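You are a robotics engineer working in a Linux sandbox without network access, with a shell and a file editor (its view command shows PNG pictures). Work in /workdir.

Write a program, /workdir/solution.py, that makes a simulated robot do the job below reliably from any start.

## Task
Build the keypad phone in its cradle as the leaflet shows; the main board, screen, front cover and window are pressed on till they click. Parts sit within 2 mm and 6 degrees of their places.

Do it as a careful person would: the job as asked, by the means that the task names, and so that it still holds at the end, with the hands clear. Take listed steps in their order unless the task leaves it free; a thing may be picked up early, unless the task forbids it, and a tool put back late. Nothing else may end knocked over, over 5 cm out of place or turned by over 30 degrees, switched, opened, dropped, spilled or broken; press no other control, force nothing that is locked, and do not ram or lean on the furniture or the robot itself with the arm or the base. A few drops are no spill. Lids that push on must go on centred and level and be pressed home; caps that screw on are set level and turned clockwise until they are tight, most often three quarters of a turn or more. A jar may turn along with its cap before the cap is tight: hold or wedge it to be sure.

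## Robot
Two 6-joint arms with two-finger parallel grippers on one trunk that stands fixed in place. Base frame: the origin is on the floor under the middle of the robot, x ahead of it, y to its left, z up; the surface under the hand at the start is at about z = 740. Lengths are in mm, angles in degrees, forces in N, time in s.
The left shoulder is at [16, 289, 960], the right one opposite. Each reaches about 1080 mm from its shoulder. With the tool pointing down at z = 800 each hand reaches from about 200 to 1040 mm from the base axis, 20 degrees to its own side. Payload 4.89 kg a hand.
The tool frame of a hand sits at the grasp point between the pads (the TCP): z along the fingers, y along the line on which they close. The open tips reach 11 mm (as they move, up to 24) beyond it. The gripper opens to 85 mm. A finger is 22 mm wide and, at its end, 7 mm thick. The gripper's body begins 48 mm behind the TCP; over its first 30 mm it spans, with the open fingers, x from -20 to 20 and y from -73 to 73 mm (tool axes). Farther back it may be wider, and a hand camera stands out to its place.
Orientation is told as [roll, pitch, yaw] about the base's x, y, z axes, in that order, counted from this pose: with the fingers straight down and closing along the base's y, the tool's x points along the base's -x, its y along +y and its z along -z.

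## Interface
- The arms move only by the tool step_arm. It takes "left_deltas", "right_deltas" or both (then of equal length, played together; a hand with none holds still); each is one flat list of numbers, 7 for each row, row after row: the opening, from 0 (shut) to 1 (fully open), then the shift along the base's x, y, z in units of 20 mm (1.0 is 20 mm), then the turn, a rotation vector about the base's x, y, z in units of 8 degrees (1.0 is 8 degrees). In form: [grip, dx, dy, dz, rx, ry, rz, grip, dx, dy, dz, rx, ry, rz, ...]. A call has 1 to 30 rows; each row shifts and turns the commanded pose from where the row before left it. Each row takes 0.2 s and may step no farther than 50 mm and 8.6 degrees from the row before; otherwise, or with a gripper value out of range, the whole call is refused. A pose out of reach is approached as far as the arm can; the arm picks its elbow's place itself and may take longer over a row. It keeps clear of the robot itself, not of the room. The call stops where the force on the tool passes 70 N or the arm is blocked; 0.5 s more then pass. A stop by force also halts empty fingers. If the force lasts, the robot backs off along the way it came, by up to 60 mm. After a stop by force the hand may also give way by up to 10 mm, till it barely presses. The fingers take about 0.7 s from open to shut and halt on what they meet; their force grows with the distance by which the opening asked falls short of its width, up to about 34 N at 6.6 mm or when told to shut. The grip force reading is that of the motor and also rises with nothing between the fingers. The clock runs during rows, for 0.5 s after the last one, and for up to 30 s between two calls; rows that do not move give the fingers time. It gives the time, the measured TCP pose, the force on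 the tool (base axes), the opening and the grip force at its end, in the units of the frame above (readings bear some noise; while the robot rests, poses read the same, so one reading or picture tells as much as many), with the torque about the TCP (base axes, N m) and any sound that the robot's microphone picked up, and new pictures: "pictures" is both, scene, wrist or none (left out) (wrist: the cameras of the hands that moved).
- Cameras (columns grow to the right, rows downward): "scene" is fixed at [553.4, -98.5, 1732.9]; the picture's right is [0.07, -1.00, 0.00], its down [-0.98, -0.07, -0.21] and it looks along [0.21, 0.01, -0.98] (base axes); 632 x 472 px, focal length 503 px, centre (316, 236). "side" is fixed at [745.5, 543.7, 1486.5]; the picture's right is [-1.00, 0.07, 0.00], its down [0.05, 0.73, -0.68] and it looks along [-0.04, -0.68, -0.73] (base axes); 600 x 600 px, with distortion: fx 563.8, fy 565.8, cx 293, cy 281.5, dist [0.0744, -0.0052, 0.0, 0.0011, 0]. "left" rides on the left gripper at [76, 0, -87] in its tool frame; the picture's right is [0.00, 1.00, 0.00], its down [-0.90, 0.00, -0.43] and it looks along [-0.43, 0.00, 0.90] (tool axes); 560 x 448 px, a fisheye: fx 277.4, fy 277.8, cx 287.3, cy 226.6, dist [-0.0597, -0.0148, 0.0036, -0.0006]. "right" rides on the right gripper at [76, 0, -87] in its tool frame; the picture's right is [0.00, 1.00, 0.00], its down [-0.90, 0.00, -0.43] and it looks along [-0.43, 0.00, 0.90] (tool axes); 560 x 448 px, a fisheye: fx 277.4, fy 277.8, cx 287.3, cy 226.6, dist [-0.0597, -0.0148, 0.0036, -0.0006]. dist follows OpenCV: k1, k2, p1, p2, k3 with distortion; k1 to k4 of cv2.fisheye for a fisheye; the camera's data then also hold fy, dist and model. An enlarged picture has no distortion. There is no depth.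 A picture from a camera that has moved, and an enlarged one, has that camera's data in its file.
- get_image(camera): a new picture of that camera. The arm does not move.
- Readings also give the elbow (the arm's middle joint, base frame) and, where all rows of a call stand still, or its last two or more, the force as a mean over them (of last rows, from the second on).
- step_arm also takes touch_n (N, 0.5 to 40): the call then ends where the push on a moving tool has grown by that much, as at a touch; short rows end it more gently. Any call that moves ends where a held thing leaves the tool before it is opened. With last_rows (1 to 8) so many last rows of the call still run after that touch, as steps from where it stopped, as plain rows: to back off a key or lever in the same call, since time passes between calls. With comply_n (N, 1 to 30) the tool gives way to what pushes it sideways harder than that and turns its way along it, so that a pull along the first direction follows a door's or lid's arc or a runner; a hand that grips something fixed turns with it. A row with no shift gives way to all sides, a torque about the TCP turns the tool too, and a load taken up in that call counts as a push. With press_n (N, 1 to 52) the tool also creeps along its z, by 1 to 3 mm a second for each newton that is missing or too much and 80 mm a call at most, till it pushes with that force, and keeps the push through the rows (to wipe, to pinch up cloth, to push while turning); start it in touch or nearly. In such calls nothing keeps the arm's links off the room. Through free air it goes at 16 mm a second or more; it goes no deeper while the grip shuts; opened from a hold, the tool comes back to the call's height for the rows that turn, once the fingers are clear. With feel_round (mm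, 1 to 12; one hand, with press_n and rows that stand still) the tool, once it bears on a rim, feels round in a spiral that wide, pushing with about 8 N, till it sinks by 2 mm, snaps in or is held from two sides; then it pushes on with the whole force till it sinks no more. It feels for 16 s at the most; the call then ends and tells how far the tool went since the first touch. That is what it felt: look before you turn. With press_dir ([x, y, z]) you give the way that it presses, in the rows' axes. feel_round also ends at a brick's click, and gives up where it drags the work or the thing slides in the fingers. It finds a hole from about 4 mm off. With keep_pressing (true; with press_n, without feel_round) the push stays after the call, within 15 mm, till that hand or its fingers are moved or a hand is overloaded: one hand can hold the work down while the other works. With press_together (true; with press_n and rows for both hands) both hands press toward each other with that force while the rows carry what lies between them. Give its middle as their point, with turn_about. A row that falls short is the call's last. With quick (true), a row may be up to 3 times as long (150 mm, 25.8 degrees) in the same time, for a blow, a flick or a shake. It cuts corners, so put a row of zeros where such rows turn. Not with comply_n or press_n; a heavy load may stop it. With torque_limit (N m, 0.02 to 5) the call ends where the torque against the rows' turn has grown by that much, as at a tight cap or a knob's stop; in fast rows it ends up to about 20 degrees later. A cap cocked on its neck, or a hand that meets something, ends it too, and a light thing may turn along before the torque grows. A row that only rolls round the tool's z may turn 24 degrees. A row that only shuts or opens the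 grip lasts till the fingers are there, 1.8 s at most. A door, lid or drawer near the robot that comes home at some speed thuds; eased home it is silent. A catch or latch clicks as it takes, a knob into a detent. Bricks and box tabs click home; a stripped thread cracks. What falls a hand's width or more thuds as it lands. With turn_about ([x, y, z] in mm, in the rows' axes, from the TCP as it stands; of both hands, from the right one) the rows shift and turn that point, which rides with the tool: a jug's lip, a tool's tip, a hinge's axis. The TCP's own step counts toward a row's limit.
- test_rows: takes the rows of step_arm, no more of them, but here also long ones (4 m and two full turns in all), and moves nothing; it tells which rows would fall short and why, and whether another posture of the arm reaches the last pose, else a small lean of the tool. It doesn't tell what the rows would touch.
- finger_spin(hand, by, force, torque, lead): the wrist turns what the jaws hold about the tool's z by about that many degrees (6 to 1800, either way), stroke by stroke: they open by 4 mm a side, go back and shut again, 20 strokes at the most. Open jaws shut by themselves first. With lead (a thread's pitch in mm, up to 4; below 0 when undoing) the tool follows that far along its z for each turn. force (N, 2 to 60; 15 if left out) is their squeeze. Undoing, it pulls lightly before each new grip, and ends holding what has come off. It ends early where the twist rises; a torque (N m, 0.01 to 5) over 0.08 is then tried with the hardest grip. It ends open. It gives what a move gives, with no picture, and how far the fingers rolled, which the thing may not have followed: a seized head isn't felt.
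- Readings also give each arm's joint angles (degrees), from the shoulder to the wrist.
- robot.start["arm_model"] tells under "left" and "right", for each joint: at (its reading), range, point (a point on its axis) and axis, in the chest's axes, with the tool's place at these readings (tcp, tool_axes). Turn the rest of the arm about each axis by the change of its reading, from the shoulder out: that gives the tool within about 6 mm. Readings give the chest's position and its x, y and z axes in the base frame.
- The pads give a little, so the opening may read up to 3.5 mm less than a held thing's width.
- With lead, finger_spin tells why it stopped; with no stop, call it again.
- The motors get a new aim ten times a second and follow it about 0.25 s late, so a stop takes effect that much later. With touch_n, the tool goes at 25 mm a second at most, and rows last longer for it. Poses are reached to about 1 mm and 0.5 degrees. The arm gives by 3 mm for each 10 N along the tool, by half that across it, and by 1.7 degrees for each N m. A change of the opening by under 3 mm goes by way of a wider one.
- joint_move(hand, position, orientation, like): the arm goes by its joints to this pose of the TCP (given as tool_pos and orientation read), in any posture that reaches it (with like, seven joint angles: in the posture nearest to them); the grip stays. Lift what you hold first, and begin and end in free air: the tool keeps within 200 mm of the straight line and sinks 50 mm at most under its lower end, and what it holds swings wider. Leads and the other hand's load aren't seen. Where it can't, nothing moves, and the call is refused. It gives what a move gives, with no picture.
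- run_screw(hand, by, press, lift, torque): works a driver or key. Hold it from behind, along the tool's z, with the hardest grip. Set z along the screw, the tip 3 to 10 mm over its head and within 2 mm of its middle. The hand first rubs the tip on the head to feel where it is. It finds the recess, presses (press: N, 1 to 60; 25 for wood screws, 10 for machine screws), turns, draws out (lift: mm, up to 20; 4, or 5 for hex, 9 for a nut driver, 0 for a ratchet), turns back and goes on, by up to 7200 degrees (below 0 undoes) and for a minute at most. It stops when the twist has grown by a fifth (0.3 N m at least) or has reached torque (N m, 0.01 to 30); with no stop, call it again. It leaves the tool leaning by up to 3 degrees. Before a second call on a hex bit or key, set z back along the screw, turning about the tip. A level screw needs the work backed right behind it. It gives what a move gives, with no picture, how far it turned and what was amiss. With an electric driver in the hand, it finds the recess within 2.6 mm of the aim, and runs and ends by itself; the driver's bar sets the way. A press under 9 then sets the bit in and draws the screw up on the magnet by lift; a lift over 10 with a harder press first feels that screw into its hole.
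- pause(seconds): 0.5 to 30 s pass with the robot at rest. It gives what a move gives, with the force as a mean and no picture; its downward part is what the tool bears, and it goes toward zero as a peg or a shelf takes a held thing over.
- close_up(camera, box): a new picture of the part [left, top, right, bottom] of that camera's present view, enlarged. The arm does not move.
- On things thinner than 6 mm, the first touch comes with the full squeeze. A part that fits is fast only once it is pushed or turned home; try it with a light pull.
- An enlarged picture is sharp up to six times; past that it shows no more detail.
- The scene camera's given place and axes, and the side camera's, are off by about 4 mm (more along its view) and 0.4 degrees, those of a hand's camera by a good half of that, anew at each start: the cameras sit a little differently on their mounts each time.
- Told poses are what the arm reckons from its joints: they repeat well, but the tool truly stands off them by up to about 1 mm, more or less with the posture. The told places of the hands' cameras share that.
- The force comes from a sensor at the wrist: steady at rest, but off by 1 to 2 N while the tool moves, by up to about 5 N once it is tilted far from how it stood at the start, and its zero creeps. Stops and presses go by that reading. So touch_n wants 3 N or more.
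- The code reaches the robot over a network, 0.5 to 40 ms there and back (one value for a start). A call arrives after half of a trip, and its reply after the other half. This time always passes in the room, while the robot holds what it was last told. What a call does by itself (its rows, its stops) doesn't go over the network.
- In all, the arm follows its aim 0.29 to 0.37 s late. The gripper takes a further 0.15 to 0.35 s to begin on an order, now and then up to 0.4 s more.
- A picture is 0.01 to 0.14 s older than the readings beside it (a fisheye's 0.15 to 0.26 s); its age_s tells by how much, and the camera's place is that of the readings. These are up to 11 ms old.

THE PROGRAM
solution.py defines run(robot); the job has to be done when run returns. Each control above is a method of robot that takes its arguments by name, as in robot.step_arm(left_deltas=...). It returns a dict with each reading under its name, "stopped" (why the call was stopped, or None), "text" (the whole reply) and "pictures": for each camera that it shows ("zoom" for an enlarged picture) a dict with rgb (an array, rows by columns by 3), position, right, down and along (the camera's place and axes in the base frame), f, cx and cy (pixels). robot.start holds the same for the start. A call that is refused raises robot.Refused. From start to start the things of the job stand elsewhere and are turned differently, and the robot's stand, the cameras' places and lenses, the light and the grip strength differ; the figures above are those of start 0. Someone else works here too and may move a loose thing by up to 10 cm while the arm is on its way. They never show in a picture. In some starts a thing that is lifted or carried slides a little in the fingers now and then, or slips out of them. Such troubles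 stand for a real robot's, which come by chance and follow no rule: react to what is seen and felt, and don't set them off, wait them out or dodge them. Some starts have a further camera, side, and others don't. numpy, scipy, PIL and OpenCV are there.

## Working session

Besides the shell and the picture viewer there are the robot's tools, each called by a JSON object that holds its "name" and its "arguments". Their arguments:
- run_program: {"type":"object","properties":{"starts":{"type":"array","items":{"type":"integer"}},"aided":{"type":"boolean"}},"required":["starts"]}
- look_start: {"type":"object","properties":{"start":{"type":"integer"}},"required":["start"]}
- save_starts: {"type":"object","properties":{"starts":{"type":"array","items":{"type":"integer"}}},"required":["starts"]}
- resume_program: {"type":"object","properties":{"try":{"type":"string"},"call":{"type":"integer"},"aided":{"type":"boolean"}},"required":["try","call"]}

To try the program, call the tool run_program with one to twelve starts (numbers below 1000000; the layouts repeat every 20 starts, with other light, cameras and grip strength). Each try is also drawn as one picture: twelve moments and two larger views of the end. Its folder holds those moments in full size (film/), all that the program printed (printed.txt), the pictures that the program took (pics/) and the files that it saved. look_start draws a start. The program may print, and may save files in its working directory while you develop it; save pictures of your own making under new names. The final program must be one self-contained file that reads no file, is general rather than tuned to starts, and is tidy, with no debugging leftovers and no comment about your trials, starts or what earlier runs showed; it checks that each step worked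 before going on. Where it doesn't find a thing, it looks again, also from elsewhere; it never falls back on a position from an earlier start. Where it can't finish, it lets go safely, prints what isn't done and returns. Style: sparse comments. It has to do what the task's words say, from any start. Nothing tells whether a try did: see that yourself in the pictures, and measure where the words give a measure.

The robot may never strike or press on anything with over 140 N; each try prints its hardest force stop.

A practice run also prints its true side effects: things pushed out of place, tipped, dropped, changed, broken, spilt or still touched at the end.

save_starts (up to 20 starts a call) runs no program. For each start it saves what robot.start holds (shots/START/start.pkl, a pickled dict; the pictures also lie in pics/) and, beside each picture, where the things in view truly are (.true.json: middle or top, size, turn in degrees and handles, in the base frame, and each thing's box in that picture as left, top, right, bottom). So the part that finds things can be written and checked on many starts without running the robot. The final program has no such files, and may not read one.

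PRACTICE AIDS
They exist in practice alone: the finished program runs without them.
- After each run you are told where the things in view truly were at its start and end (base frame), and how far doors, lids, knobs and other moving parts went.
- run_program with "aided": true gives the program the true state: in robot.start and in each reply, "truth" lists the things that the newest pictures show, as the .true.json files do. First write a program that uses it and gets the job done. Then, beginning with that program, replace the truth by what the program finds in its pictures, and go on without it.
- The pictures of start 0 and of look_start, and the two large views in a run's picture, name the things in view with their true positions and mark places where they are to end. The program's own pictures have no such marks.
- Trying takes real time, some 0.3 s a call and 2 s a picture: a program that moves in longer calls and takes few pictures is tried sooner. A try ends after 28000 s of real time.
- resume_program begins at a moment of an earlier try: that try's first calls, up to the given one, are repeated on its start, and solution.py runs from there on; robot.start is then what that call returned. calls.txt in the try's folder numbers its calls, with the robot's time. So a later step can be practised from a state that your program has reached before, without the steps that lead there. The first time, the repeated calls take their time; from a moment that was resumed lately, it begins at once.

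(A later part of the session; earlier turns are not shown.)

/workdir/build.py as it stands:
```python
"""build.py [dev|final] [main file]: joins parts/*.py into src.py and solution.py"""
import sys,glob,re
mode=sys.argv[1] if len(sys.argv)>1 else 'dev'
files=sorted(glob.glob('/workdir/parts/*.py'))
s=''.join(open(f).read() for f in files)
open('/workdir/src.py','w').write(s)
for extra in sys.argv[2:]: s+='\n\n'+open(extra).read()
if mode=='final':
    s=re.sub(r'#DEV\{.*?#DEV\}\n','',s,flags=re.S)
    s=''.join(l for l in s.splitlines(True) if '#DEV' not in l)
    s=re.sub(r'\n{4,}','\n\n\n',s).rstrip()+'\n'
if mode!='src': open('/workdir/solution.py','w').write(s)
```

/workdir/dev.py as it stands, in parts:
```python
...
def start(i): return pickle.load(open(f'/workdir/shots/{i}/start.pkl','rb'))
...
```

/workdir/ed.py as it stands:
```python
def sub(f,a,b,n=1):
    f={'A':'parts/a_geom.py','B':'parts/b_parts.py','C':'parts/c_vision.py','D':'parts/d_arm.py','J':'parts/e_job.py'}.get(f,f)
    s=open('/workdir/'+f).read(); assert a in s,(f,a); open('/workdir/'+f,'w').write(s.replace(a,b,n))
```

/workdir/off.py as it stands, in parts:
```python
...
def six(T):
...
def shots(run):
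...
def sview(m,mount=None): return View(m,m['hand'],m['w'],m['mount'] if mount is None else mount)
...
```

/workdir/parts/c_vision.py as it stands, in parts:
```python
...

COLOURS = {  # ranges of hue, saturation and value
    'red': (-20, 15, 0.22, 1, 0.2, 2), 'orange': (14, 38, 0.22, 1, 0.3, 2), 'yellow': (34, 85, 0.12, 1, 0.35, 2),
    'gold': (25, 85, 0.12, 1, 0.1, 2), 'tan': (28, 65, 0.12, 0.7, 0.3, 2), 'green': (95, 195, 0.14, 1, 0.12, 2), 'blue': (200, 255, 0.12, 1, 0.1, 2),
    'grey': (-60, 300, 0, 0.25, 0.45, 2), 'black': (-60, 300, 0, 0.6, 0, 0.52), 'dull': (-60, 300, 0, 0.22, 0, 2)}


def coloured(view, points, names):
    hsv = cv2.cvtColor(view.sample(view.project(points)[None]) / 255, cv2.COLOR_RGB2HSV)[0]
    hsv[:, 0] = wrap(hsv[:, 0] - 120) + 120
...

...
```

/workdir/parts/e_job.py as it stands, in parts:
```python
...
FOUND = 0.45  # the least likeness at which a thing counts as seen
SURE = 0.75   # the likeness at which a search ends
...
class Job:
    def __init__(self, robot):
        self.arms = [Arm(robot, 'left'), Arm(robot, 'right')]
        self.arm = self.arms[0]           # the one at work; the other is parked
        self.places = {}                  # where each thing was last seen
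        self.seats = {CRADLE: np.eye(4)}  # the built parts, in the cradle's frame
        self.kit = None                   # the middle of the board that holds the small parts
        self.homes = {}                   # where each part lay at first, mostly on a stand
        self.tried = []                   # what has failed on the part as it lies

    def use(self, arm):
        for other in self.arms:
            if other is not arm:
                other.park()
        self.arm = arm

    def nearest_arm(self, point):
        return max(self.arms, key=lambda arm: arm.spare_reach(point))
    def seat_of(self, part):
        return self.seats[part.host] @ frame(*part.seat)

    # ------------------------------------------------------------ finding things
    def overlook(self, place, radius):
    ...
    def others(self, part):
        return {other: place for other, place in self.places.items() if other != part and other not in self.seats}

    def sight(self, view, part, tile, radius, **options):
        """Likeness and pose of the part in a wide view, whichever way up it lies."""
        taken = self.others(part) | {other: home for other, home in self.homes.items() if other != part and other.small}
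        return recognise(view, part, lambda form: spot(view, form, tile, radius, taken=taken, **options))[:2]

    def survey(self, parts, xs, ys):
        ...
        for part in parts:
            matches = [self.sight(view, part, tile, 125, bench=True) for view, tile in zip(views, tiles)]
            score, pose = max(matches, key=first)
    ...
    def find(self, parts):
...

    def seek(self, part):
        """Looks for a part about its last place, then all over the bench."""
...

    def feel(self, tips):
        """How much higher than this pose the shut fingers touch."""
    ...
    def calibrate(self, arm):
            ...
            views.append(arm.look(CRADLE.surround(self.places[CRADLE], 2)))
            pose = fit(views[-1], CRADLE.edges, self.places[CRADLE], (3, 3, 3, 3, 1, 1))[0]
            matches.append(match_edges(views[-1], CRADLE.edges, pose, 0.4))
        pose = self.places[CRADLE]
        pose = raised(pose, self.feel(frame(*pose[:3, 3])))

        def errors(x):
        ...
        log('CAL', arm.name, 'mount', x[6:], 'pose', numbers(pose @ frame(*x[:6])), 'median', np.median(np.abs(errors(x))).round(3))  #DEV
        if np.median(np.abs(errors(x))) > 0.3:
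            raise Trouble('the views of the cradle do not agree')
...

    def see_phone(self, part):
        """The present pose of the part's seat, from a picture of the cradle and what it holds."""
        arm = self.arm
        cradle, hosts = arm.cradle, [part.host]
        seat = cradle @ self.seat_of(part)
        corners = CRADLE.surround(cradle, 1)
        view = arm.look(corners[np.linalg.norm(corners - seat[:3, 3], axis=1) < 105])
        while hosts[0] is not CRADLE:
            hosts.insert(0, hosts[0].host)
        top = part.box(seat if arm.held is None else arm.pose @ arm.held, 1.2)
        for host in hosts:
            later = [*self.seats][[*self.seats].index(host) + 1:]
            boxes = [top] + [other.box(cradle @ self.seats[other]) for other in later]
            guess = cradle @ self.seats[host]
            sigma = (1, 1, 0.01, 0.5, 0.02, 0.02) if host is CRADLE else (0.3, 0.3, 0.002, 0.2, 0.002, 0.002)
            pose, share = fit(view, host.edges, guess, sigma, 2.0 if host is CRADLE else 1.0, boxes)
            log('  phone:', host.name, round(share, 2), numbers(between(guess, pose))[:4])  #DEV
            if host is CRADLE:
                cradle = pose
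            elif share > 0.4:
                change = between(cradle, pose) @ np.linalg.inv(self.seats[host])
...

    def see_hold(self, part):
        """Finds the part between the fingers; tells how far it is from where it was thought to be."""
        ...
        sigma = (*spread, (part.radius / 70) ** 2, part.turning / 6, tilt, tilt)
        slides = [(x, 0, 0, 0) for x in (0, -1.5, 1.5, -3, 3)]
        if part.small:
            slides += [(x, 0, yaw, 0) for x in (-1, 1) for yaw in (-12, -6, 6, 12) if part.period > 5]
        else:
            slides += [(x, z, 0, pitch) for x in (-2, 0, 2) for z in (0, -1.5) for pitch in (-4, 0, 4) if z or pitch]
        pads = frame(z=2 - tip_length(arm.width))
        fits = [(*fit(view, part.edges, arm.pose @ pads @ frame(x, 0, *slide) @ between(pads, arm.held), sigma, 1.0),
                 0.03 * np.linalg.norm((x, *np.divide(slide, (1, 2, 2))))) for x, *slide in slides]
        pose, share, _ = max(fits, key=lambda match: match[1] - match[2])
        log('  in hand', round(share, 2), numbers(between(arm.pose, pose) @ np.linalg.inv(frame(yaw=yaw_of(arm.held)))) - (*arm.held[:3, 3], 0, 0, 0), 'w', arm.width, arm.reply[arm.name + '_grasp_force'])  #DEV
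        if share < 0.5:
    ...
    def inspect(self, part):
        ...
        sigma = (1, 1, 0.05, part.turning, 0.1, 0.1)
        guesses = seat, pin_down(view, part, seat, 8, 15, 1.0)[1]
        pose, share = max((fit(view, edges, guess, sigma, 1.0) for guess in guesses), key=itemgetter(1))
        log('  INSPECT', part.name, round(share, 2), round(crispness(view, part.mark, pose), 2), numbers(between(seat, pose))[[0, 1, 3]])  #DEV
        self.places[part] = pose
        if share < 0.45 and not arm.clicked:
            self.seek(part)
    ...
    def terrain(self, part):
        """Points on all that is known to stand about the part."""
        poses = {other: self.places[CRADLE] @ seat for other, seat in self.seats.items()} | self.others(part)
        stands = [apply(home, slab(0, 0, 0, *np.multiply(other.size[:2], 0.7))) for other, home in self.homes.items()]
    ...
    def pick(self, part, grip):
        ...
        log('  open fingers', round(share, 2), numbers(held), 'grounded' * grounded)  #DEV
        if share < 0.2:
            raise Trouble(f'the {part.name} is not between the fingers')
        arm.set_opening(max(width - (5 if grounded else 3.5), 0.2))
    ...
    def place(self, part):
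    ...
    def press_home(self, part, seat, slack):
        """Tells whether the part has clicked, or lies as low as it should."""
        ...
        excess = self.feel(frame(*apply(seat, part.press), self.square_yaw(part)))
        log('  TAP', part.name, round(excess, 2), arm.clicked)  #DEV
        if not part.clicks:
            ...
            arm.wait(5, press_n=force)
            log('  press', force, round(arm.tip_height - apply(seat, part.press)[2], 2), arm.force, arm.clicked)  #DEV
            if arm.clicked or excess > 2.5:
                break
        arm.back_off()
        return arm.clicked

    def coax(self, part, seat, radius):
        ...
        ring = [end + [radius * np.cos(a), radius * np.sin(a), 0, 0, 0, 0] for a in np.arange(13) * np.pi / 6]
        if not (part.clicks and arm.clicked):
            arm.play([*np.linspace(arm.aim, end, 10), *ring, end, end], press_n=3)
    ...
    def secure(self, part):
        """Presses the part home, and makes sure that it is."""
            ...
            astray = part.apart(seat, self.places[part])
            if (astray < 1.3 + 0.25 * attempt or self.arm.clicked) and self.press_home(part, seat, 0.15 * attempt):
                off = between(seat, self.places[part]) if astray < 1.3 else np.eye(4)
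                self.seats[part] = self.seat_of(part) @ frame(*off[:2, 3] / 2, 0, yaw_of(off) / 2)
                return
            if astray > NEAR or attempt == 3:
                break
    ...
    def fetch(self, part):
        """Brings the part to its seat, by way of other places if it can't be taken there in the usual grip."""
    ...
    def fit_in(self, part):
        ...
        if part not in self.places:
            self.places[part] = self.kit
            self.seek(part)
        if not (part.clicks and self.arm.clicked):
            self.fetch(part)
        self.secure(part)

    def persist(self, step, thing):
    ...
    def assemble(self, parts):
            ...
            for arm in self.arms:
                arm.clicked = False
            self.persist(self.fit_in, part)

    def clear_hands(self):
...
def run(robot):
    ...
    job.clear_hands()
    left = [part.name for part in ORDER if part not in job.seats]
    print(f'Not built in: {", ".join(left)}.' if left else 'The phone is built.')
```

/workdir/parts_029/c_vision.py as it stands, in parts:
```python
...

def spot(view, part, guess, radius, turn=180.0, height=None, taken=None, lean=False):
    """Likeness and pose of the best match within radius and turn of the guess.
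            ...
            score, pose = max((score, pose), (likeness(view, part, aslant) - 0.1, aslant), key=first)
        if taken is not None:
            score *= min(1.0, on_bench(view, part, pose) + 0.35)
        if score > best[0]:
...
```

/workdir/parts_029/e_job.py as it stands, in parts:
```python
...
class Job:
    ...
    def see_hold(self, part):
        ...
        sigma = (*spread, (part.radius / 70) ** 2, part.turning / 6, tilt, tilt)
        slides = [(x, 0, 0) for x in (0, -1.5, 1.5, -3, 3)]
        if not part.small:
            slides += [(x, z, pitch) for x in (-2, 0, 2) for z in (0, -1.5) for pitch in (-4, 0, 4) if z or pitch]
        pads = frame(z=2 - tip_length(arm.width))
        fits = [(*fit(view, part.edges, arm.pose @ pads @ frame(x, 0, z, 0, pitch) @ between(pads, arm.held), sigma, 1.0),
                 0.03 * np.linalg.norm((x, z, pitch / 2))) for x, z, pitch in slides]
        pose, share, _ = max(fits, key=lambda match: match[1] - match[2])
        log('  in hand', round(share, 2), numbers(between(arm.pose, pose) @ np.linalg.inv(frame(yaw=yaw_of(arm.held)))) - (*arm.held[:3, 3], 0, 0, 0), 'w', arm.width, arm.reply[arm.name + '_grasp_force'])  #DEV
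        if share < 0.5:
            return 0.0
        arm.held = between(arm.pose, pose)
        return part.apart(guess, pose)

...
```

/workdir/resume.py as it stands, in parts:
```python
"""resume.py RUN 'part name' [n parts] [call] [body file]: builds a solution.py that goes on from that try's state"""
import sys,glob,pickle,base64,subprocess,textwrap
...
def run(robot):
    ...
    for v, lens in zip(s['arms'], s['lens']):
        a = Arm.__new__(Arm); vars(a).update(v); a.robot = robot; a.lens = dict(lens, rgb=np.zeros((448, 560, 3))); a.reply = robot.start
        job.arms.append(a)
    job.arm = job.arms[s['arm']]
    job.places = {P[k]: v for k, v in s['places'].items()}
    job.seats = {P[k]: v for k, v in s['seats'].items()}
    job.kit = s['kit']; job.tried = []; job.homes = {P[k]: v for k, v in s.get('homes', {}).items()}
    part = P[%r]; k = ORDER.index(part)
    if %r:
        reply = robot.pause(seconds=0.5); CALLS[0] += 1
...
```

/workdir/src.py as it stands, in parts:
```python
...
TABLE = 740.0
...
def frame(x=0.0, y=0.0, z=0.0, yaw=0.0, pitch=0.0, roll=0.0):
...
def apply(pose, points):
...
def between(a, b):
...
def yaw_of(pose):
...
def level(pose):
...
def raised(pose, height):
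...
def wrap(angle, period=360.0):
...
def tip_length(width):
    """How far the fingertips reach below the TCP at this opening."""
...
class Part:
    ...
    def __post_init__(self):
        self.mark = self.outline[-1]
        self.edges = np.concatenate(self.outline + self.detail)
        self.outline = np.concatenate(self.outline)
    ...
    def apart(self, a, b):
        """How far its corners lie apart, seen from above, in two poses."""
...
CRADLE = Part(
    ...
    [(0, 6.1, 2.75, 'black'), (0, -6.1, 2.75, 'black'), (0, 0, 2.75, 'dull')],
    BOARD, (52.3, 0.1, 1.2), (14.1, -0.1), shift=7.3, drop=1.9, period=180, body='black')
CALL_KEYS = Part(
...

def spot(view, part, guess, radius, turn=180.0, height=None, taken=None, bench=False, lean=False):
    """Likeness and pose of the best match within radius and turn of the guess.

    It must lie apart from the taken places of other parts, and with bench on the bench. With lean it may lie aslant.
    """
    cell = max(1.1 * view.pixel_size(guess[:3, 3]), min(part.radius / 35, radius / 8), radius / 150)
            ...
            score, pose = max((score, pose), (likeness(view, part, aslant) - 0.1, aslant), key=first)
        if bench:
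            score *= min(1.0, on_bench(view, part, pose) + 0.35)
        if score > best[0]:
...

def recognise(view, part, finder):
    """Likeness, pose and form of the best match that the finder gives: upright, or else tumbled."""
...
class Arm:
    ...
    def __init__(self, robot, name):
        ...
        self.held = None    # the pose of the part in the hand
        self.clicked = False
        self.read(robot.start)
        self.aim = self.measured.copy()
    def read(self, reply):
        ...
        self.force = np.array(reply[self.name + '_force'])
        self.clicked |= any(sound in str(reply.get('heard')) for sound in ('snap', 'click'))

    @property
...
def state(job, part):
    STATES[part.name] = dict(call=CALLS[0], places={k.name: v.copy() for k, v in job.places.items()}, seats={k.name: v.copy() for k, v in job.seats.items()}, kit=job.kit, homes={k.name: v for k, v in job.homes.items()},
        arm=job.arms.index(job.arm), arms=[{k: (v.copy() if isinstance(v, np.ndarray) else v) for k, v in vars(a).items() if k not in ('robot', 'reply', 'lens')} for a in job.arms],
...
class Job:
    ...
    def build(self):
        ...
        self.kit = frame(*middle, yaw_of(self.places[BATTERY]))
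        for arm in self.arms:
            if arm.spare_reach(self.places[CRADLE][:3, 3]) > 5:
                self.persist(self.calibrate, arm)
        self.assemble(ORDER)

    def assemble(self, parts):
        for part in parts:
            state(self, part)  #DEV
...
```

View /workdir/v/a.png

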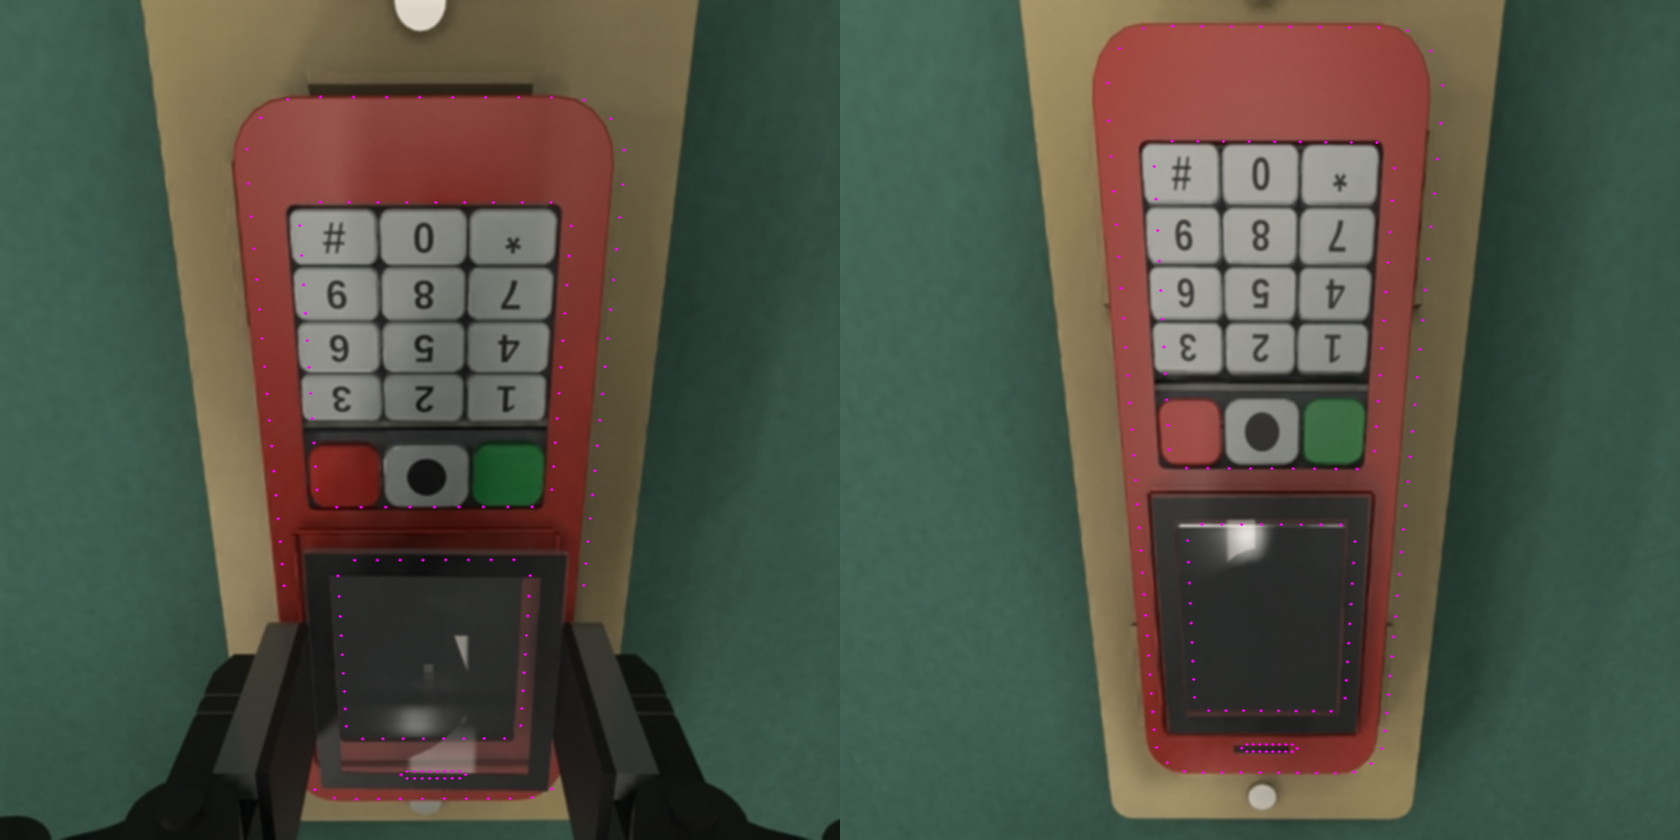

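```bash
cd /workdir && cat > t16.py <<'EOF'
from off import *
import glob
for d in sorted(glob.glob('runs/03[48]*')+glob.glob('runs/029*')):
    st=pickle.load(open(d+'/states.pkl','rb'))
    ys=[s['seats']['back shell'][:2,3] for s in st.values() if 'back shell' in s['seats']]
    if len(ys)>5: print(d[5:],'y',np.round(np.array(ys)[:,1],1),'xmax',np.abs(np.array(ys)[:,0]).max().round(1))
EOF
python3 t16.py; grep -e 'phone: back' -e '^PART' -e 'phone: main' runs/038_start36/log.txt | sed -E 's/ +/ /g; s/phone: (back|main) //; s/ -?0\. / /' | tr '\n' ' ' | sed 's/PART/\n/g' | cut -c1-250
```

```text
029_start21 y [ 0.2 -0.1  0.5 -0.2  0.  -0.5 -0.1 -0.4  0.1  0.2  0.5  0.5  0.5] xmax 0.9
029_start23 y [ 0.2  0.2  0.5  0.5  0.5  0.6  0.5  0.3  0.5  0.5 -0.3 -0.5 -0.4] xmax 1.9
029_start24 y [ 0.   0.2  0.5 -0.4 -0.3 -0.4 -0.5  0.4  0.5  0.6  0.5  0.5  0.5] xmax 0.5
029_start25 y [-0.   0.1  0.5  0.6  0.7  0.6  0.5 -0.1 -0.1  0.2  0.2  0.2  0.2] xmax 0.6
029_start26 y [0.1 0.2 0.5 0.3 0.4 0.3 0.4 0.5 0.5 0.6 0.5 0.5 0.5] xmax 0.6
029_start27 y [ 0.1  0.1  0.5 -0.   0.1 -0.   0.5  0.5] xmax 0.5
029_start30 y [ 0.1  0.6 -0.2 -0.3 -0.2 -0.3 -0.4 -0.1 -0.2 -0.2 -0.2 -0.4 -0.4] xmax 0.7
034_start29 y [ 0.1 -0.1  0.4  0.2 -0.1  0.5  0.5  0.5  0.6  0.4  0.5  0.3  0.3] xmax 0.6
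034_start31 y [-0.1 -0.4 -0.8 -0.   0.2  0.1  0.1  0.5  0.6  0.5  0.6  0.6  0.6] xmax 0.5
034_start32 y [-0.2 -0.2  0.4  0.5  0.5  0.4  0.5  0.5  0.5  0.4  0.5  0.2  0.2] xmax 1.6
034_start33 y [ 0.2  0.1  0.5 -0.1  0.1  0.3  0.3  0.   0.1 -0.1 -0.1  0.1  0.1] xmax 0.5
038_start34 y [0.  0.4 0.  0.6 0.5 1.  0.4 0.4 0.6 0.3 0.4 0.4 0.4] xmax 0.6
038_start35 y [-0.1  0.3  0.1  0.   0.1 -0.5 -0.4 -0.1  0.2  0.3  0.4  0.3  0.3] xmax 0.7
038_start36 y [-0.1 -0.3  0.5  0.5  0.5  0.4  0.4  0.5  0.6  0.8  1.8  1.8  1.8] xmax 0.5
038_start37 y [0.1 0.6 0.2 0.3 0.6 0.4 0.3 0.5 0.4 0.4 0.5 0.4 0.4] xmax 0.7
038_start38 y [ 0.1  0.4  0.2 -0.4 -0.3 -0.4 -0.2 -0.4 -0.3  0.5  0.5  0.5  0.5] xmax 0.6
038_start42 y [ 0.1  0.5 -0.  -0.1  0.1 -0.4 -0.3  0.2  0.5  0.5  0.5 -0.1 -0.1] xmax 0.6
038_start44 y [ 0.1 -0.1  0.5  0.5  0.7  0.5  0.5  0.5  0.5  0.5  0.5  0.5  0.5] xmax 1.9

 back shell 
 battery  shell 0.91 [-0.49 0.04 -0.09]  shell 0.88 [ 0.23 -0.23 0.14] 
 vibration motor  shell 0.85 [ 0.28 -0.11 -0.02]  shell 0.89 [-0.28 0.89 0.07] 
 loudspeaker  shell 0.84 [0.26 0.03 0.03]  shell 0.87 [-0.43 0.01 0.01] 
 torch lamp  shell 0.81 [ 0.39 0. -0.06]  shell 0.83 [ 0.58 -0.38 0.12] 
 camera  shell 0.89 [ 0.58 -0.19 -0. ]  shell 0.94 [-0.18 0.02 0.01] 
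 main board  shell 0.74 [ 0.31 0.03 -0.05]  shell 1.0 [-0.26 0.04 -0.1 ] 
 screen  shell 0.98 [0.11 0.04 0.05]  board 0.88 [ 0.22 -0.13 0.05]  shell 0.96 [-0.49 0.02 0.03]  board 0.87 [-0.05 0. -0.01] 
 microphone  shell 0.52 [-0.21 -0.22 -0.02]  board 0.85 [ 0.57 0.4 -0.19]  shell 0.76 [-0.17 0.35 0.01]  board 0.85 [ 0.28 -0.3 0.15] 
 earpiece  shell 1.0 [ 0.03 -0.11 -0.01]  board 0.88 [-0.5 -0.13 0.02]  shell 0.42 [ 0.4 0.31 0. ]  board 0.88 [-0.55 -0.94 -0.09] 
 call keypad  shell 0.57 [-0.05 0.57 0.07]  board 0.85 [-0.24 -0.56 -0.24]  shell 0.67 [ 0.09 0.42 -0.28]  board 0.75 [ 0.21 -0.39 0.18] 
 number keypad  shell 0.62 [-0.25 0.06 0.07]  board 0.77 [-0.06 0.06 -0.07]  shell 0.66 [ 0.14 -0.08 -0.07]  board 0.64 [ 0.21 0. -0.05] 
 front cover  shell 0.67 [-0.18 -0.01 0.02]  shell 0.0 [-0. 0. -0.]  shell 0.0 [ 0. 0. -0.] 
 window  shell 0.0 [ -0. -0. 0.]  shell 0.0 [ 0. 0. -0.]  shell 0.0 [0. 0. 0.] 
```

```bash
cd /workdir && cp -r parts parts_038 && python3 - <<'EOF'
from ed import sub
# parts
sub('B',"""        self.mark = self.outline[-1]
""","""        self.place = self.host.place @ frame(*self.seat) if self.host else np.eye(4)  # in the finished phone
        self.mark = self.outline[-1]
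""")
# vision
sub('C','''def recognise(view, part, finder):''','''def changes(before, after, pose):
    """Level poses at the largest patches about the cradle in which two views from one place differ."""
    cell = 0.5
    xs, ys = np.meshgrid(np.arange(-82, 82, cell), np.arange(-42, 42, cell))
    grid = apply(pose, np.stack([xs, ys, 0 * xs], -1))
    old, new = (cv2.blur(view.sample(view.project(grid)), (3, 3)) for view in (before, after))
    changed = np.linalg.norm(new - old, axis=2) > 10 + 0.1 * np.linalg.norm(old, axis=2)
    changed = cv2.morphologyEx(changed.astype(np.uint8), cv2.MORPH_OPEN, np.ones((5, 5), np.uint8))
    count, labels = cv2.connectedComponents(changed)
    patches = sorted((grid[labels == label] for label in range(1, count)), key=len, reverse=True)
    return [frame(*patch.mean(0), yaw_of(pose)) for patch in patches[:3]]


def recognise(view, part, finder):''')
# arm
sub('D',"""        self.clicked = False
        self.read(robot.start)""","""        self.sounds = ''
        self.read(robot.start)""")
sub('D',"""        self.clicked |= any(sound in str(reply.get('heard')) for sound in ('snap', 'click'))
""","""        self.sounds += str(reply.get('heard', '')).replace('click', 'snap')
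""")
sub('D',"""seats={k.name: v.copy() for k, v in job.seats.items()}, kit""","""phone=job.phone.copy(), kit""")
# job
sub('J',"""        self.arm = self.arms[0]           # the one at work; the other is parked
        self.places = {}                  # where each thing was last seen
        self.seats = {CRADLE: np.eye(4)}  # the built parts, in the cradle's frame
        self.kit = None                   # the middle of the board that holds the small parts
        self.homes = {}                   # where each part lay at first, mostly on a stand
        self.tried = []                   # what has failed on the part as it lies
""","""        self.arm = self.arms[0]  # the one at work; the other is parked
        self.places = {}         # where each thing was last seen
        self.homes = {}          # where each part lay at first, mostly on a stand
        self.kit = None          # the middle of the board that holds the small parts
        self.built = []
        self.phone = np.eye(4)   # it has some play in the cradle
        self.before = None       # a view of the phone without the present part
        self.tried = []          # what has failed on that part as it lies

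    @property
    def snaps(self):
        \"\"\"How many more catches have taken than have let go since the present part was begun.\"\"\"
        return sum(arm.sounds.count('snap') - arm.sounds.count('pop') for arm in self.arms)
""")
sub('J',"""        return self.seats[part.host] @ frame(*part.seat)
""","""        return self.phone @ part.place
""")
sub('J',"""if other != part and other not in self.seats}

    def sight(self, view, part, tile, radius, **options):
        \"\"\"Likeness and pose of the part in a wide view, whichever way up it lies.\"\"\"
        taken = self.others(part) | {other: home for other, home in self.homes.items() if other != part and other.small}
        return recognise(view, part, lambda form: spot(view, form, tile, radius, taken=taken, **options))[:2]
""","""if other != part and other not in self.built}

    def sight(self, view, part, tile, radius, **options):
        \"\"\"Likeness and pose of the part on the bench, whichever way up it lies.\"\"\"
        stands = {other: home for other, home in self.homes.items() if other != part and other.small}
        options['taken'] = self.others(part) | stands
        return recognise(view, part, lambda form: spot(view, form, tile, radius, **options))[:2]
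""")
sub('J',"self.sight(view, part, tile, 125, bench=True)","self.sight(view, part, tile, 125)")
a=open('parts/e_job.py').read()
i=a.index("    def seek(self, part):"); j=a.index("    def feel(self, tips):")
a=a[:i]+'''    def seek_on_phone(self, part):
        """Small parts resemble much of the phone, so they count only where its picture has changed."""
        cradle = self.places[CRADLE]
        view, middle = self.overlook(cradle, 100), raised(cradle, part.place[2, 3] + 1)
        tiles, radius = (changes(self.before, view, middle), 6) if part.small else ([middle], 85)
        log('  changes', [tile[:3, 3] for tile in tiles])  #DEV
        return [recognise(view, part, lambda form: spot(view, form, tile, radius, height=4, lean=True))[:2]
                for tile in tiles]

    def seek(self, part):
        """Looks for a part about its last place, then all over the bench."""
        TAG[0] = 'seek ' + part.name  #DEV
        last = self.places[part]
        matches = [(0.0, last)]
        if part is not CRADLE and CRADLE.covers(self.places[CRADLE], last[:3, 3], 70):
            matches += self.seek_on_phone(part)
        for x, y in ((0, 0), (0, 1), (0, -1), (-1, 0), (1, 0), (1, 1), (-1, 1), (-1, -1), (1, -1)):
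            if max(map(first, matches)) > SURE:
                break
            tile = frame(last[0, 3] + 90 * x, last[1, 3] + 110 * y, TABLE + 8, yaw_of(last))
            view = self.overlook(tile, 100)
            matches.append(self.sight(view, part, tile, 100 - part.radius / 2, height=3, lean=True))
        score, pose = max(matches, key=first)
        log('  seek', part.name, round(score, 2), numbers(pose), len(matches))  #DEV
        if score < FOUND:
            self.find([part])
        else:
            self.places[part] = pose

    def locate(self, part, yaw):
        """A close look at a part; gives the view and the form in which it shows."""
        TAG[0] = 'locate ' + part.name  #DEV
        arm, last = self.arm, level(self.places[part])
        arm.travel(arm.within_reach(frame(*last[:2, 3], CRUISE, yaw) @ frame(40)), 0.0 if part.small else 60.0)
        view = arm.look(part.surround(last, 12))
        reach, matches = (8, 180) if part.tumbled else (12, 12), []
        for height in (0, 7, -7):
            matches.append(recognise(view, part, lambda form: pin_down(
                view, form, raised(last, height), *reach, 4.0, lean=part is not CRADLE)))
            if matches[-1][0] > 0.8:
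                break
        score, pose, form = max(matches, key=first)
        log('  locate', part.name, round(score, 2), numbers(pose), 'moved', numbers(between(last, pose))[:4], '' if form is part else form.size)  #DEV
        if score < FOUND:
            self.seek(part)
            if score < FOUND / 2 or form.apart(pose, self.places[part]) > min(8, part.radius / 3):
                raise Trouble(f'the {part.name} was not where it had been')
            self.use(arm)
        turn = yaw_of(between(last, pose))
        self.places[part] = pose @ frame(yaw=wrap(turn, form.period) - turn)
        return view, form

'''+a[j:]
i=a.index("    def see_phone(self, part):"); j=a.index("    def see_hold(self, part):")
a=a[:i]+'''    def see_phone(self, part):
        """The present pose of the part's seat, from a picture of the cradle and what it holds."""
        arm, host = self.arm, part.host
        seat = arm.cradle @ self.seat_of(part)
        corners = CRADLE.surround(arm.cradle, 1)
        view = arm.look(corners[np.linalg.norm(corners - seat[:3, 3], axis=1) < 105])
        boxes = [other.box(arm.cradle @ self.seat_of(other)) for other in self.built]
        boxes.append(part.box(seat if arm.held is None else arm.pose @ arm.held, 1.2))
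        cradle = fit(view, CRADLE.edges, arm.cradle, (1, 1, 0.01, 0.5, 0.02, 0.02), 2.0, boxes)[0]
        if host is not CRADLE:
            sigma, above = (0.3, 0.3, 0.002, 0.2, 0.002, 0.002), boxes[self.built.index(host) + 1:]
            pose, share = max((fit(view, host.edges, cradle @ phone @ host.place, sigma, 1.0, above)
                               for phone in (self.phone, np.eye(4))), key=itemgetter(1))
            phone = between(cradle, pose) @ np.linalg.inv(host.place)
            log('  phone:', host.name, round(share, 2), numbers(phone)[[0, 1, 3]])  #DEV
            if share > 0.5 and np.abs(phone[:2, 3]).max() < 1.2:
                self.phone = phone
        return cradle @ self.seat_of(part), view

'''+a[j:]
open('parts/e_job.py','w').write(a)
sub('J',"""            pose = fit(views[-1], CRADLE.edges, self.places[CRADLE], (3, 3, 3, 3, 1, 1))[0]
""","""            pose, share = fit(views[-1], CRADLE.edges, self.places[CRADLE], (3, 3, 3, 3, 1, 1))
            if share < 0.7:
                raise Trouble('the cradle does not show clearly')
""")
sub('J',"""        pose = self.places[CRADLE]
        pose = raised(pose, self.feel(frame(*pose[:3, 3])))
""","""        pose[2, 3] = TABLE + 11
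        pose = level(raised(pose, self.feel(frame(*pose[:3, 3]))))
""")
sub('J',"if np.median(np.abs(errors(x))) > 0.3:","if np.median(np.abs(errors(x))) > 0.25:")
sub('J',"""        slides = [(x, 0, 0, 0) for x in (0, -1.5, 1.5, -3, 3)]
        if part.small:
            slides += [(x, 0, yaw, 0) for x in (-1, 1) for yaw in (-12, -6, 6, 12) if part.period > 5]
        else:
            slides += [(x, z, 0, pitch) for x in (-2, 0, 2) for z in (0, -1.5) for pitch in (-4, 0, 4) if z or pitch]
        pads = frame(z=2 - tip_length(arm.width))
        fits = [(*fit(view, part.edges, arm.pose @ pads @ frame(x, 0, *slide) @ between(pads, arm.held), sigma, 1.0),
                 0.03 * np.linalg.norm((x, *np.divide(slide, (1, 2, 2))))) for x, *slide in slides]
        pose, share, _ = max(fits, key=lambda match: match[1] - match[2])
""","""        slides = [(x, 0, 0) for x in (0, -1.5, 1.5, -3, 3)]
        if part.small:
            slides += [(x, yaw, 0) for x in (-1, 1) for yaw in (-12, -6, 6, 12) if part.period > 5]
        else:
            slides += [(x, 0, pitch) for x in (-2, 0, 2) for pitch in (-4, 4)]
        pads, matches = frame(z=2 - tip_length(arm.width)), []
        for x, yaw, pitch in slides:
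            slid = arm.pose @ pads @ frame(x, 0, 0, yaw, pitch) @ between(pads, arm.held)
            pose, share = fit(view, part.edges, slid, sigma, 1.0)
            matches.append((share - 0.015 * np.linalg.norm((2 * x, yaw, pitch)), share, pose))
        _, share, pose = max(matches, key=first)
""")
sub('J',"""        guesses = seat, pin_down(view, part, seat, 8, 15, 1.0)[1]
        pose, share = max((fit(view, edges, guess, sigma, 1.0) for guess in guesses), key=itemgetter(1))
""","""        seated = fit(view, edges, seat, sigma, 1.0)
        astray = fit(view, edges, pin_down(view, part, seat, 8, 15, 1.0)[1], sigma, 1.0)
        pose, share = astray if astray[1] > seated[1] + 0.12 else seated
""")
sub('J',"if share < 0.45 and not arm.clicked:","if share < 0.45 and self.snaps < 1:")
sub('J',"{other: self.places[CRADLE] @ seat for other, seat in self.seats.items()} |","{other: self.places[CRADLE] @ self.seat_of(other) for other in self.built} |")
sub('J',"        if share < 0.2:\n","        if share < (0.45 if part.small else 0.2):\n")
sub('J',"log('  TAP', part.name, round(excess, 2), arm.clicked)","log('  TAP', part.name, round(excess, 2), self.snaps)")
sub('J',"""arm.force, arm.clicked)  #DEV
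            if arm.clicked or excess > 2.5:
                break
        arm.back_off()
        return arm.clicked
""","""arm.force, self.snaps)  #DEV
            if self.snaps > 0 or excess > 2.5:
                break
        arm.back_off()
        return self.snaps > 0
""")
sub('J',"if not (part.clicks and arm.clicked):","if self.snaps < 1:")
sub('J',"""            if (astray < 1.3 + 0.25 * attempt or self.arm.clicked) and self.press_home(part, seat, 0.15 * attempt):
                off = between(seat, self.places[part]) if astray < 1.3 else np.eye(4)
                self.seats[part] = self.seat_of(part) @ frame(*off[:2, 3] / 2, 0, yaw_of(off) / 2)
                return
""","""            if (astray < 1.3 + 0.25 * attempt or self.snaps > 0) and self.press_home(part, seat, 0.15 * attempt):
                return
""")
sub('J',"""            self.places[part] = self.kit
            self.seek(part)
        if not (part.clicks and self.arm.clicked):
            self.fetch(part)
        self.secure(part)
""","""            self.before = self.overlook(self.places[CRADLE], 100)
            self.places[part] = self.kit
            self.seek(part)
        if self.snaps < 1:
            self.fetch(part)
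        self.secure(part)
        if self.snaps < 0:
            top = SCREEN if SCREEN in self.built else BOARD
            self.press_home(top, self.arm.cradle @ self.seat_of(top), 0)
""")
sub('J',"""                arm.clicked = False
            self.persist(self.fit_in, part)
""","""                arm.sounds = ''
            self.persist(self.fit_in, part)
            self.built.append(part)
""")
sub('J',"if part not in job.seats]","if part not in job.built]")
sub('C',"""def spot(view, part, guess, radius, turn=180.0, height=None, taken=None, bench=False, lean=False):""","""def spot(view, part, guess, radius, turn=180.0, height=None, taken=None, lean=False):""")
sub('C',"""    It must lie apart from the taken places of other parts, and with bench on the bench. With lean it may lie aslant.
""","""    With taken, the places of other things, it must lie on the bench apart from those. With lean it may lie aslant.
""")
sub('C',"        if bench:\n","        if taken is not None:\n")
EOF
grep -n -e 'clicked' -e 'seats' parts/*.py; sed -n '/def press_home/,/def coax/p' parts/e_job.py
```

```text
parts/e_job.py:407:        """Tells whether the part has clicked, or lies as low as it should."""
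    def press_home(self, part, seat, slack):
        """Tells whether the part has clicked, or lies as low as it should."""
        arm = self.arm
        excess = self.feel(frame(*apply(seat, part.press), self.square_yaw(part)))
        log('  TAP', part.name, round(excess, 2), self.snaps)  #DEV
        if not part.clicks:
            arm.rise(8)
            return excess < 1.3 + slack
        for force in (8, 15, 24):
            arm.wait(5, press_n=force)
            log('  press', force, round(arm.tip_height - apply(seat, part.press)[2], 2), arm.force, self.snaps)  #DEV
            if self.snaps > 0 or excess > 2.5:
                break
        arm.back_off()
        return self.snaps > 0

    def coax(self, part, seat, radius):
```

```bash
cd /workdir && python3 - <<'EOF'
from ed import sub
sub('J','''
    @property
    def snaps(self):
        """How many more catches have taken than have let go since the present part was begun."""
        return sum(arm.sounds.count('snap') - arm.sounds.count('pop') for arm in self.arms)
''','''
    def is_fast(self, part):
        """A new part needs a snap of its own, and so does each catch that was heard to pop open."""
        snaps = sum(arm.sounds.count('snap') - arm.sounds.count('pop') for arm in self.arms)
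        return part.clicks and snaps >= (0 if part in self.built else 1)
''')
sub('J',"if share < 0.45 and self.snaps < 1:","if share < 0.45 and not self.is_fast(part):")
sub('J',"round(excess, 2), self.snaps)","round(excess, 2), self.is_fast(part))")
sub('J',"""arm.force, self.snaps)  #DEV
            if self.snaps > 0 or excess > 2.5:
                break
        arm.back_off()
        return self.snaps > 0
""","""arm.force, self.is_fast(part))  #DEV
            if self.is_fast(part) or excess > 2.5:
                break
        arm.back_off()
        return self.is_fast(part)

    def refasten(self, part):
        if not self.is_fast(part) and not self.press_home(part, self.arm.cradle @ self.seat_of(part), 0):
            print('A catch has popped open and was not heard to take again.')
""")
sub('J',"""        if self.snaps < 1:
            arm.play(""","""        if not self.is_fast(part):
            arm.play(""")
sub('J',"""            if (astray < 1.3 + 0.25 * attempt or self.snaps > 0) and self.press_home(part, seat, 0.15 * attempt):
""","""            if (astray < 1.3 + 0.25 * attempt or self.is_fast(part)) and self.press_home(part, seat, 0.15 * attempt):
""")
sub('J',"""        if self.snaps < 1:
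            self.fetch(part)
        self.secure(part)
        if self.snaps < 0:
            top = SCREEN if SCREEN in self.built else BOARD
            self.press_home(top, self.arm.cradle @ self.seat_of(top), 0)
""","""        if not self.is_fast(part):
            self.fetch(part)
        self.secure(part)
        if SCREEN in self.built:
            self.refasten(SCREEN)
""")
sub('J',"""            for arm in self.arms:
                arm.sounds = ''
            self.persist(self.fit_in, part)
            self.built.append(part)
""","""            self.persist(self.fit_in, part)
            self.built.append(part)
            for arm in self.arms:
                arm.sounds = ''
""")
sub('J',"""        self.assemble(ORDER)
""","""        self.assemble(ORDER)
        self.arm.park()
        self.refasten(WINDOW)
""")
s=open('resume.py').read()
s=s.replace("    job.seats = {P[k]: v for k, v in s['seats'].items()}\n","    job.phone = s.get('phone', np.eye(4)); job.before = None\n")
s=s.replace("k = ORDER.index(part)\n","k = ORDER.index(part); job.built = ORDER[:k]\n").replace("a.reply = robot.start\n","a.reply = robot.start; a.sounds = ''\n")
open('resume.py','w').write(s)
EOF
python3 build.py src; cat > t17.py <<'EOF'
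from off import *
import glob,src
src.log=lambda *a:None
class FA:
    def look(s,p): return s.view
for d in sys.argv[1:]:
    S=shots(d); st=pickle.load(open(f'runs/{d}/states.pkl','rb')); A=list(st.values())[-1]['arms']
    job=Job.__new__(Job); job.phone=np.eye(4); job.arm=a=FA(); out=[]
    for i,m in enumerate(S):
        kind,name=(m['tag']+' x').split(' ',1); name=name[:-2]
        if kind=='inspect' or kind=='place' and S[i-1]['tag']==m['tag'] and S[i-2]['tag']!=m['tag']:
            part=[p for p in ORDER if p.name==name][0]; job.built=ORDER[:ORDER.index(part)]
            a.view=sview(m); a.cradle=A[m['arm']=='right']['cradle']; a.pose=m['hand']
            a.held=between(a.pose,a.cradle@part.place@frame(z=part.hover)) if kind=='place' else None
            L=[]; src.log=lambda *x:L.append(x)
            job.see_phone(part)
            if L and ORDER.index(part)>5: out.append(f"{name[:3]}{kind[0]} {L[0][2]:.2f}({L[0][3][0]:.1f},{L[0][3][1]:.1f})")
    print(d,' '.join(out))
EOF
python3 t17.py 038_start36 038_start44 034_start32 029_start23 038_start34; cat > t18.py <<'EOF'
from off import *
import glob
S=shots('038_start41')
for i in (8,10,12):
    v=sview(S[i],np.zeros(6)); last=frame(739.9,-88.8,750.5,-90)
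    print(i,[(round(r[0],2),six(r[1])[:3]) for r in (pin_down(v,CRADLE,raised(last,h),12,12,4.0) for h in (0,7,-7))])
for d in ['034_start29','034_start31','034_start32','034_start33','038_start34','038_start35','038_start36','038_start37','038_start38','038_start42','038_start44','029_start21','029_start23']:
    S=shots(d); L=open(f'runs/{d}/log.txt').read()
    import re
    m=re.search(r'\[picture (\d+) locate earpiece.*\n  locate earpiece [\d.]+ \[(.*?)\]',L); v=sview(S[int(m[1])]); p=frame(*map(float,m[2].split()))
    rgb=v.sample(v.project(apply(p,[(0,6.1,2.75),(0,-6.1,2.75),(2.2,0,2.75)]))[None]); print(d,cv2.cvtColor(rgb/255,cv2.COLOR_RGB2HSV)[0].mean(0),np.ptp(rgb[0],axis=1).mean().round())
EOF
python3 t18.py
```

```text
038_start36 maip 0.61(0.4,-0.1) maii 1.00(0.5,0.4) scrp 0.87(0.7,0.4) scri 0.88(0.2,0.4) micp 0.79(0.5,0.6) mici 0.83(0.6,0.6) earp 0.89(0.2,0.4) eari 0.88(0.0,-0.3) calp 0.84(-0.3,-0.2) cali 0.75(0.0,-0.2) nump 0.74(0.1,-0.0) numi 0.84(0.1,0.1) frop 0.53(0.4,0.1) froi 0.00(0.4,0.1) froi 0.00(0.4,0.1) winp 0.78(0.2,0.3) wini 0.83(0.1,-0.3) wini 0.80(0.1,-0.3)
038_start44 maip 0.74(0.7,0.6) maii 0.98(0.6,0.5) scrp 0.85(0.6,0.4) scri 0.92(0.5,0.5) micp 0.81(0.6,0.7) mici 0.82(-0.1,0.6) earp 0.90(-0.4,0.4) eari 0.91(-0.5,0.4) calp 0.85(-0.7,0.5) cali 0.78(-0.3,0.4) nump 0.92(-0.4,0.5) numi 0.77(-0.3,0.5) frop 0.73(-0.2,0.5) froi 0.00(-0.2,0.5) froi 0.00(-0.2,0.5) winp 0.80(-0.2,-0.2) wini 0.93(-0.1,-0.6) wini 0.86(-0.1,-0.6)
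034_start32 maip 0.91(0.7,0.5) maii 1.00(0.5,0.5) scrp 0.89(0.6,0.6) scri 0.93(0.4,0.5) micp 0.92(0.4,0.6) mici 0.85(-0.2,0.3) earp 0.98(-0.1,0.3) eari 0.91(-0.3,0.3) calp 0.85(-0.6,0.4) cali 0.72(-0.6,0.4) nump 0.81(-0.2,0.4) numi 0.72(0.3,-0.1) frop 0.67(0.1,0.1) froi 0.00(0.1,0.1) winp 0.76(-0.3,0.3) wini 0.84(0.5,0.2) wini 0.88(0.7,0.4)
029_start23 maip 0.71(-0.1,0.6) maii 0.99(-0.2,0.5) scrp 0.86(0.3,0.5) scri 0.85(-0.5,0.4) micp 0.73(-0.6,0.4) mici 0.86(-0.4,0.4) earp 0.92(-0.3,0.5) eari 0.83(-0.8,0.4) calp 0.89(-1.0,0.4) cali 0.80(-0.4,-0.3) nump 0.87(-0.5,-0.2) numi 0.80(-0.4,-0.3) frop 0.60(-0.3,-0.3) froi 0.00(-0.3,-0.3) froi 0.00(-0.3,-0.3) winp 0.77(0.7,0.5) wini 0.86(0.4,0.3)
038_start34 maip 0.81(0.8,-0.2) maii 1.00(0.5,0.4) scrp 0.87(0.6,0.4) scri 0.92(0.6,0.3) micp 0.86(0.5,0.6) mici 0.84(0.5,0.5) earp 0.94(0.5,0.5) eari 0.90(0.2,0.3) calp 0.85(-0.2,0.4) cali 0.79(0.4,0.4) nump 0.88(0.5,0.4) numi 0.90(0.2,0.5) numi 0.79(-0.2,-0.0) numi 0.86(-0.1,-0.3) numi 0.92(-0.2,-0.3) nump 0.83(-0.1,0.3) numi 0.78(0.0,0.1) frop 0.73(0.1,0.2) froi 0.00(0.1,0.2) winp 0.89(0.3,0.4) wini 0.90(-0.3,0.3)
8 [(np.float64(0.57), array([739.21, -85.97, 749.8 ])), (np.float64(0.99), array([741.37, -88.52, 757.96])), (np.float64(0.65), array([746.49, -83.19, 741.06]))]
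10 [(np.float64(0.54), array([735.59, -95.45, 748.4 ])), (np.float64(0.99), array([738.4 , -92.05, 758.05])), (np.float64(0.57), array([742.65, -79.6 , 742.47]))]
12 [(np.float64(0.55), array([738.04, -84.02, 750.39])), (np.float64(0.99), array([738.04, -88.77, 758.03])), (np.float64(0.69), array([738.01, -79.65, 743.26]))]
034_start29 [197.11   0.05   0.21] 3.0
034_start31 [209.76   0.1    0.2 ] 5.0
034_start32 [192.44   0.05   0.16] 2.0
034_start33 [74.56  0.06  0.13] 2.0
038_start34 [59.09  0.01  0.2 ] 1.0
038_start35 [23.51  0.11  0.23] 7.0
038_start36 [96.43  0.06  0.12] 1.0
038_start37 [286.89   0.03   0.15] 1.0
038_start38 [87.7   0.03  0.14] 1.0
038_start42 [244.81   0.06   0.14] 2.0
038_start44 [54.77  0.03  0.19] 1.0
029_start21 [200.2    0.14   0.12] 4.0
029_start23 [133.46   0.11   0.11] 3.0
```

```bash
cd /workdir && python3 - <<'EOF'
from ed import sub
sub('B',"period=180, body='black')","period=180, body='coal')")
a=open('parts/c_vision.py').read()
i=a.index("COLOURS = {"); j=a.index("def coloured")
a=a[:i]+'''COLOURS = {  # ranges of hue, saturation and value
    'red': (-20, 15, 0.22, 1, 0.2, 2), 'orange': (14, 38, 0.22, 1, 0.3, 2), 'yellow': (34, 85, 0.12, 1, 0.35, 2),
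    'gold': (25, 85, 0.12, 1, 0.1, 2), 'tan': (28, 65, 0.12, 0.7, 0.3, 2), 'green': (95, 195, 0.14, 1, 0.12, 2),
    'blue': (200, 255, 0.12, 1, 0.1, 2), 'grey': (-60, 300, 0, 0.25, 0.45, 2), 'dull': (-60, 300, 0, 0.22, 0, 2),
    'black': (-60, 300, 0, 0.6, 0, 0.52), 'coal': (-60, 300, 0, 0.3, 0, 0.45)}


'''+a[j:]
open('parts/c_vision.py','w').write(a)
EOF
cat > x_drop.py <<'EOF'
_place = Job.place
_done = set()
_rng = [None]
WHICH = lambda part: True


def place(self, part):
    arm = self.arm
    if _rng[0] is None:
        _rng[0] = np.random.default_rng(int(abs(arm.robot.start['left_tool_pos'][0]) * 1000) + SEED)
    rng = _rng[0]
    if part in _done or not WHICH(part):
        return _place(self, part)
    _done.add(part)
    goal = numbers(arm.cradle @ self.seat_of(part) @ np.linalg.inv(arm.held))
    span = np.linalg.norm((goal - arm.aim)[:2])
    left = rng.uniform(0, 70) if rng.random() < 0.6 else rng.uniform(0, span)
    goal[2] = CARRY - arm.held[2, 3]
    top = arm.aim.copy(); top[2] = goal[2]
    at = goal + (top - goal) * min(1, (left + 10) / span)
    end = goal + (top - goal) * min(1, max(0, left - 20) / span)
    arm.move(frame(*top), frame(*at), step=28)
    arm.opening = arm.width + 2
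    arm.play([*np.linspace(at, end, 4)[1:], end, end])
    arm.look(around(arm.pose[:3, 3], 60))
    log('  LET GO', part.name, round(left), 'mm before the seat')
    raise Trouble('test drop')


Job.place = place
SEED = 0
EOF
python3 build.py dev x_drop.py
```

```text
(no output)
```

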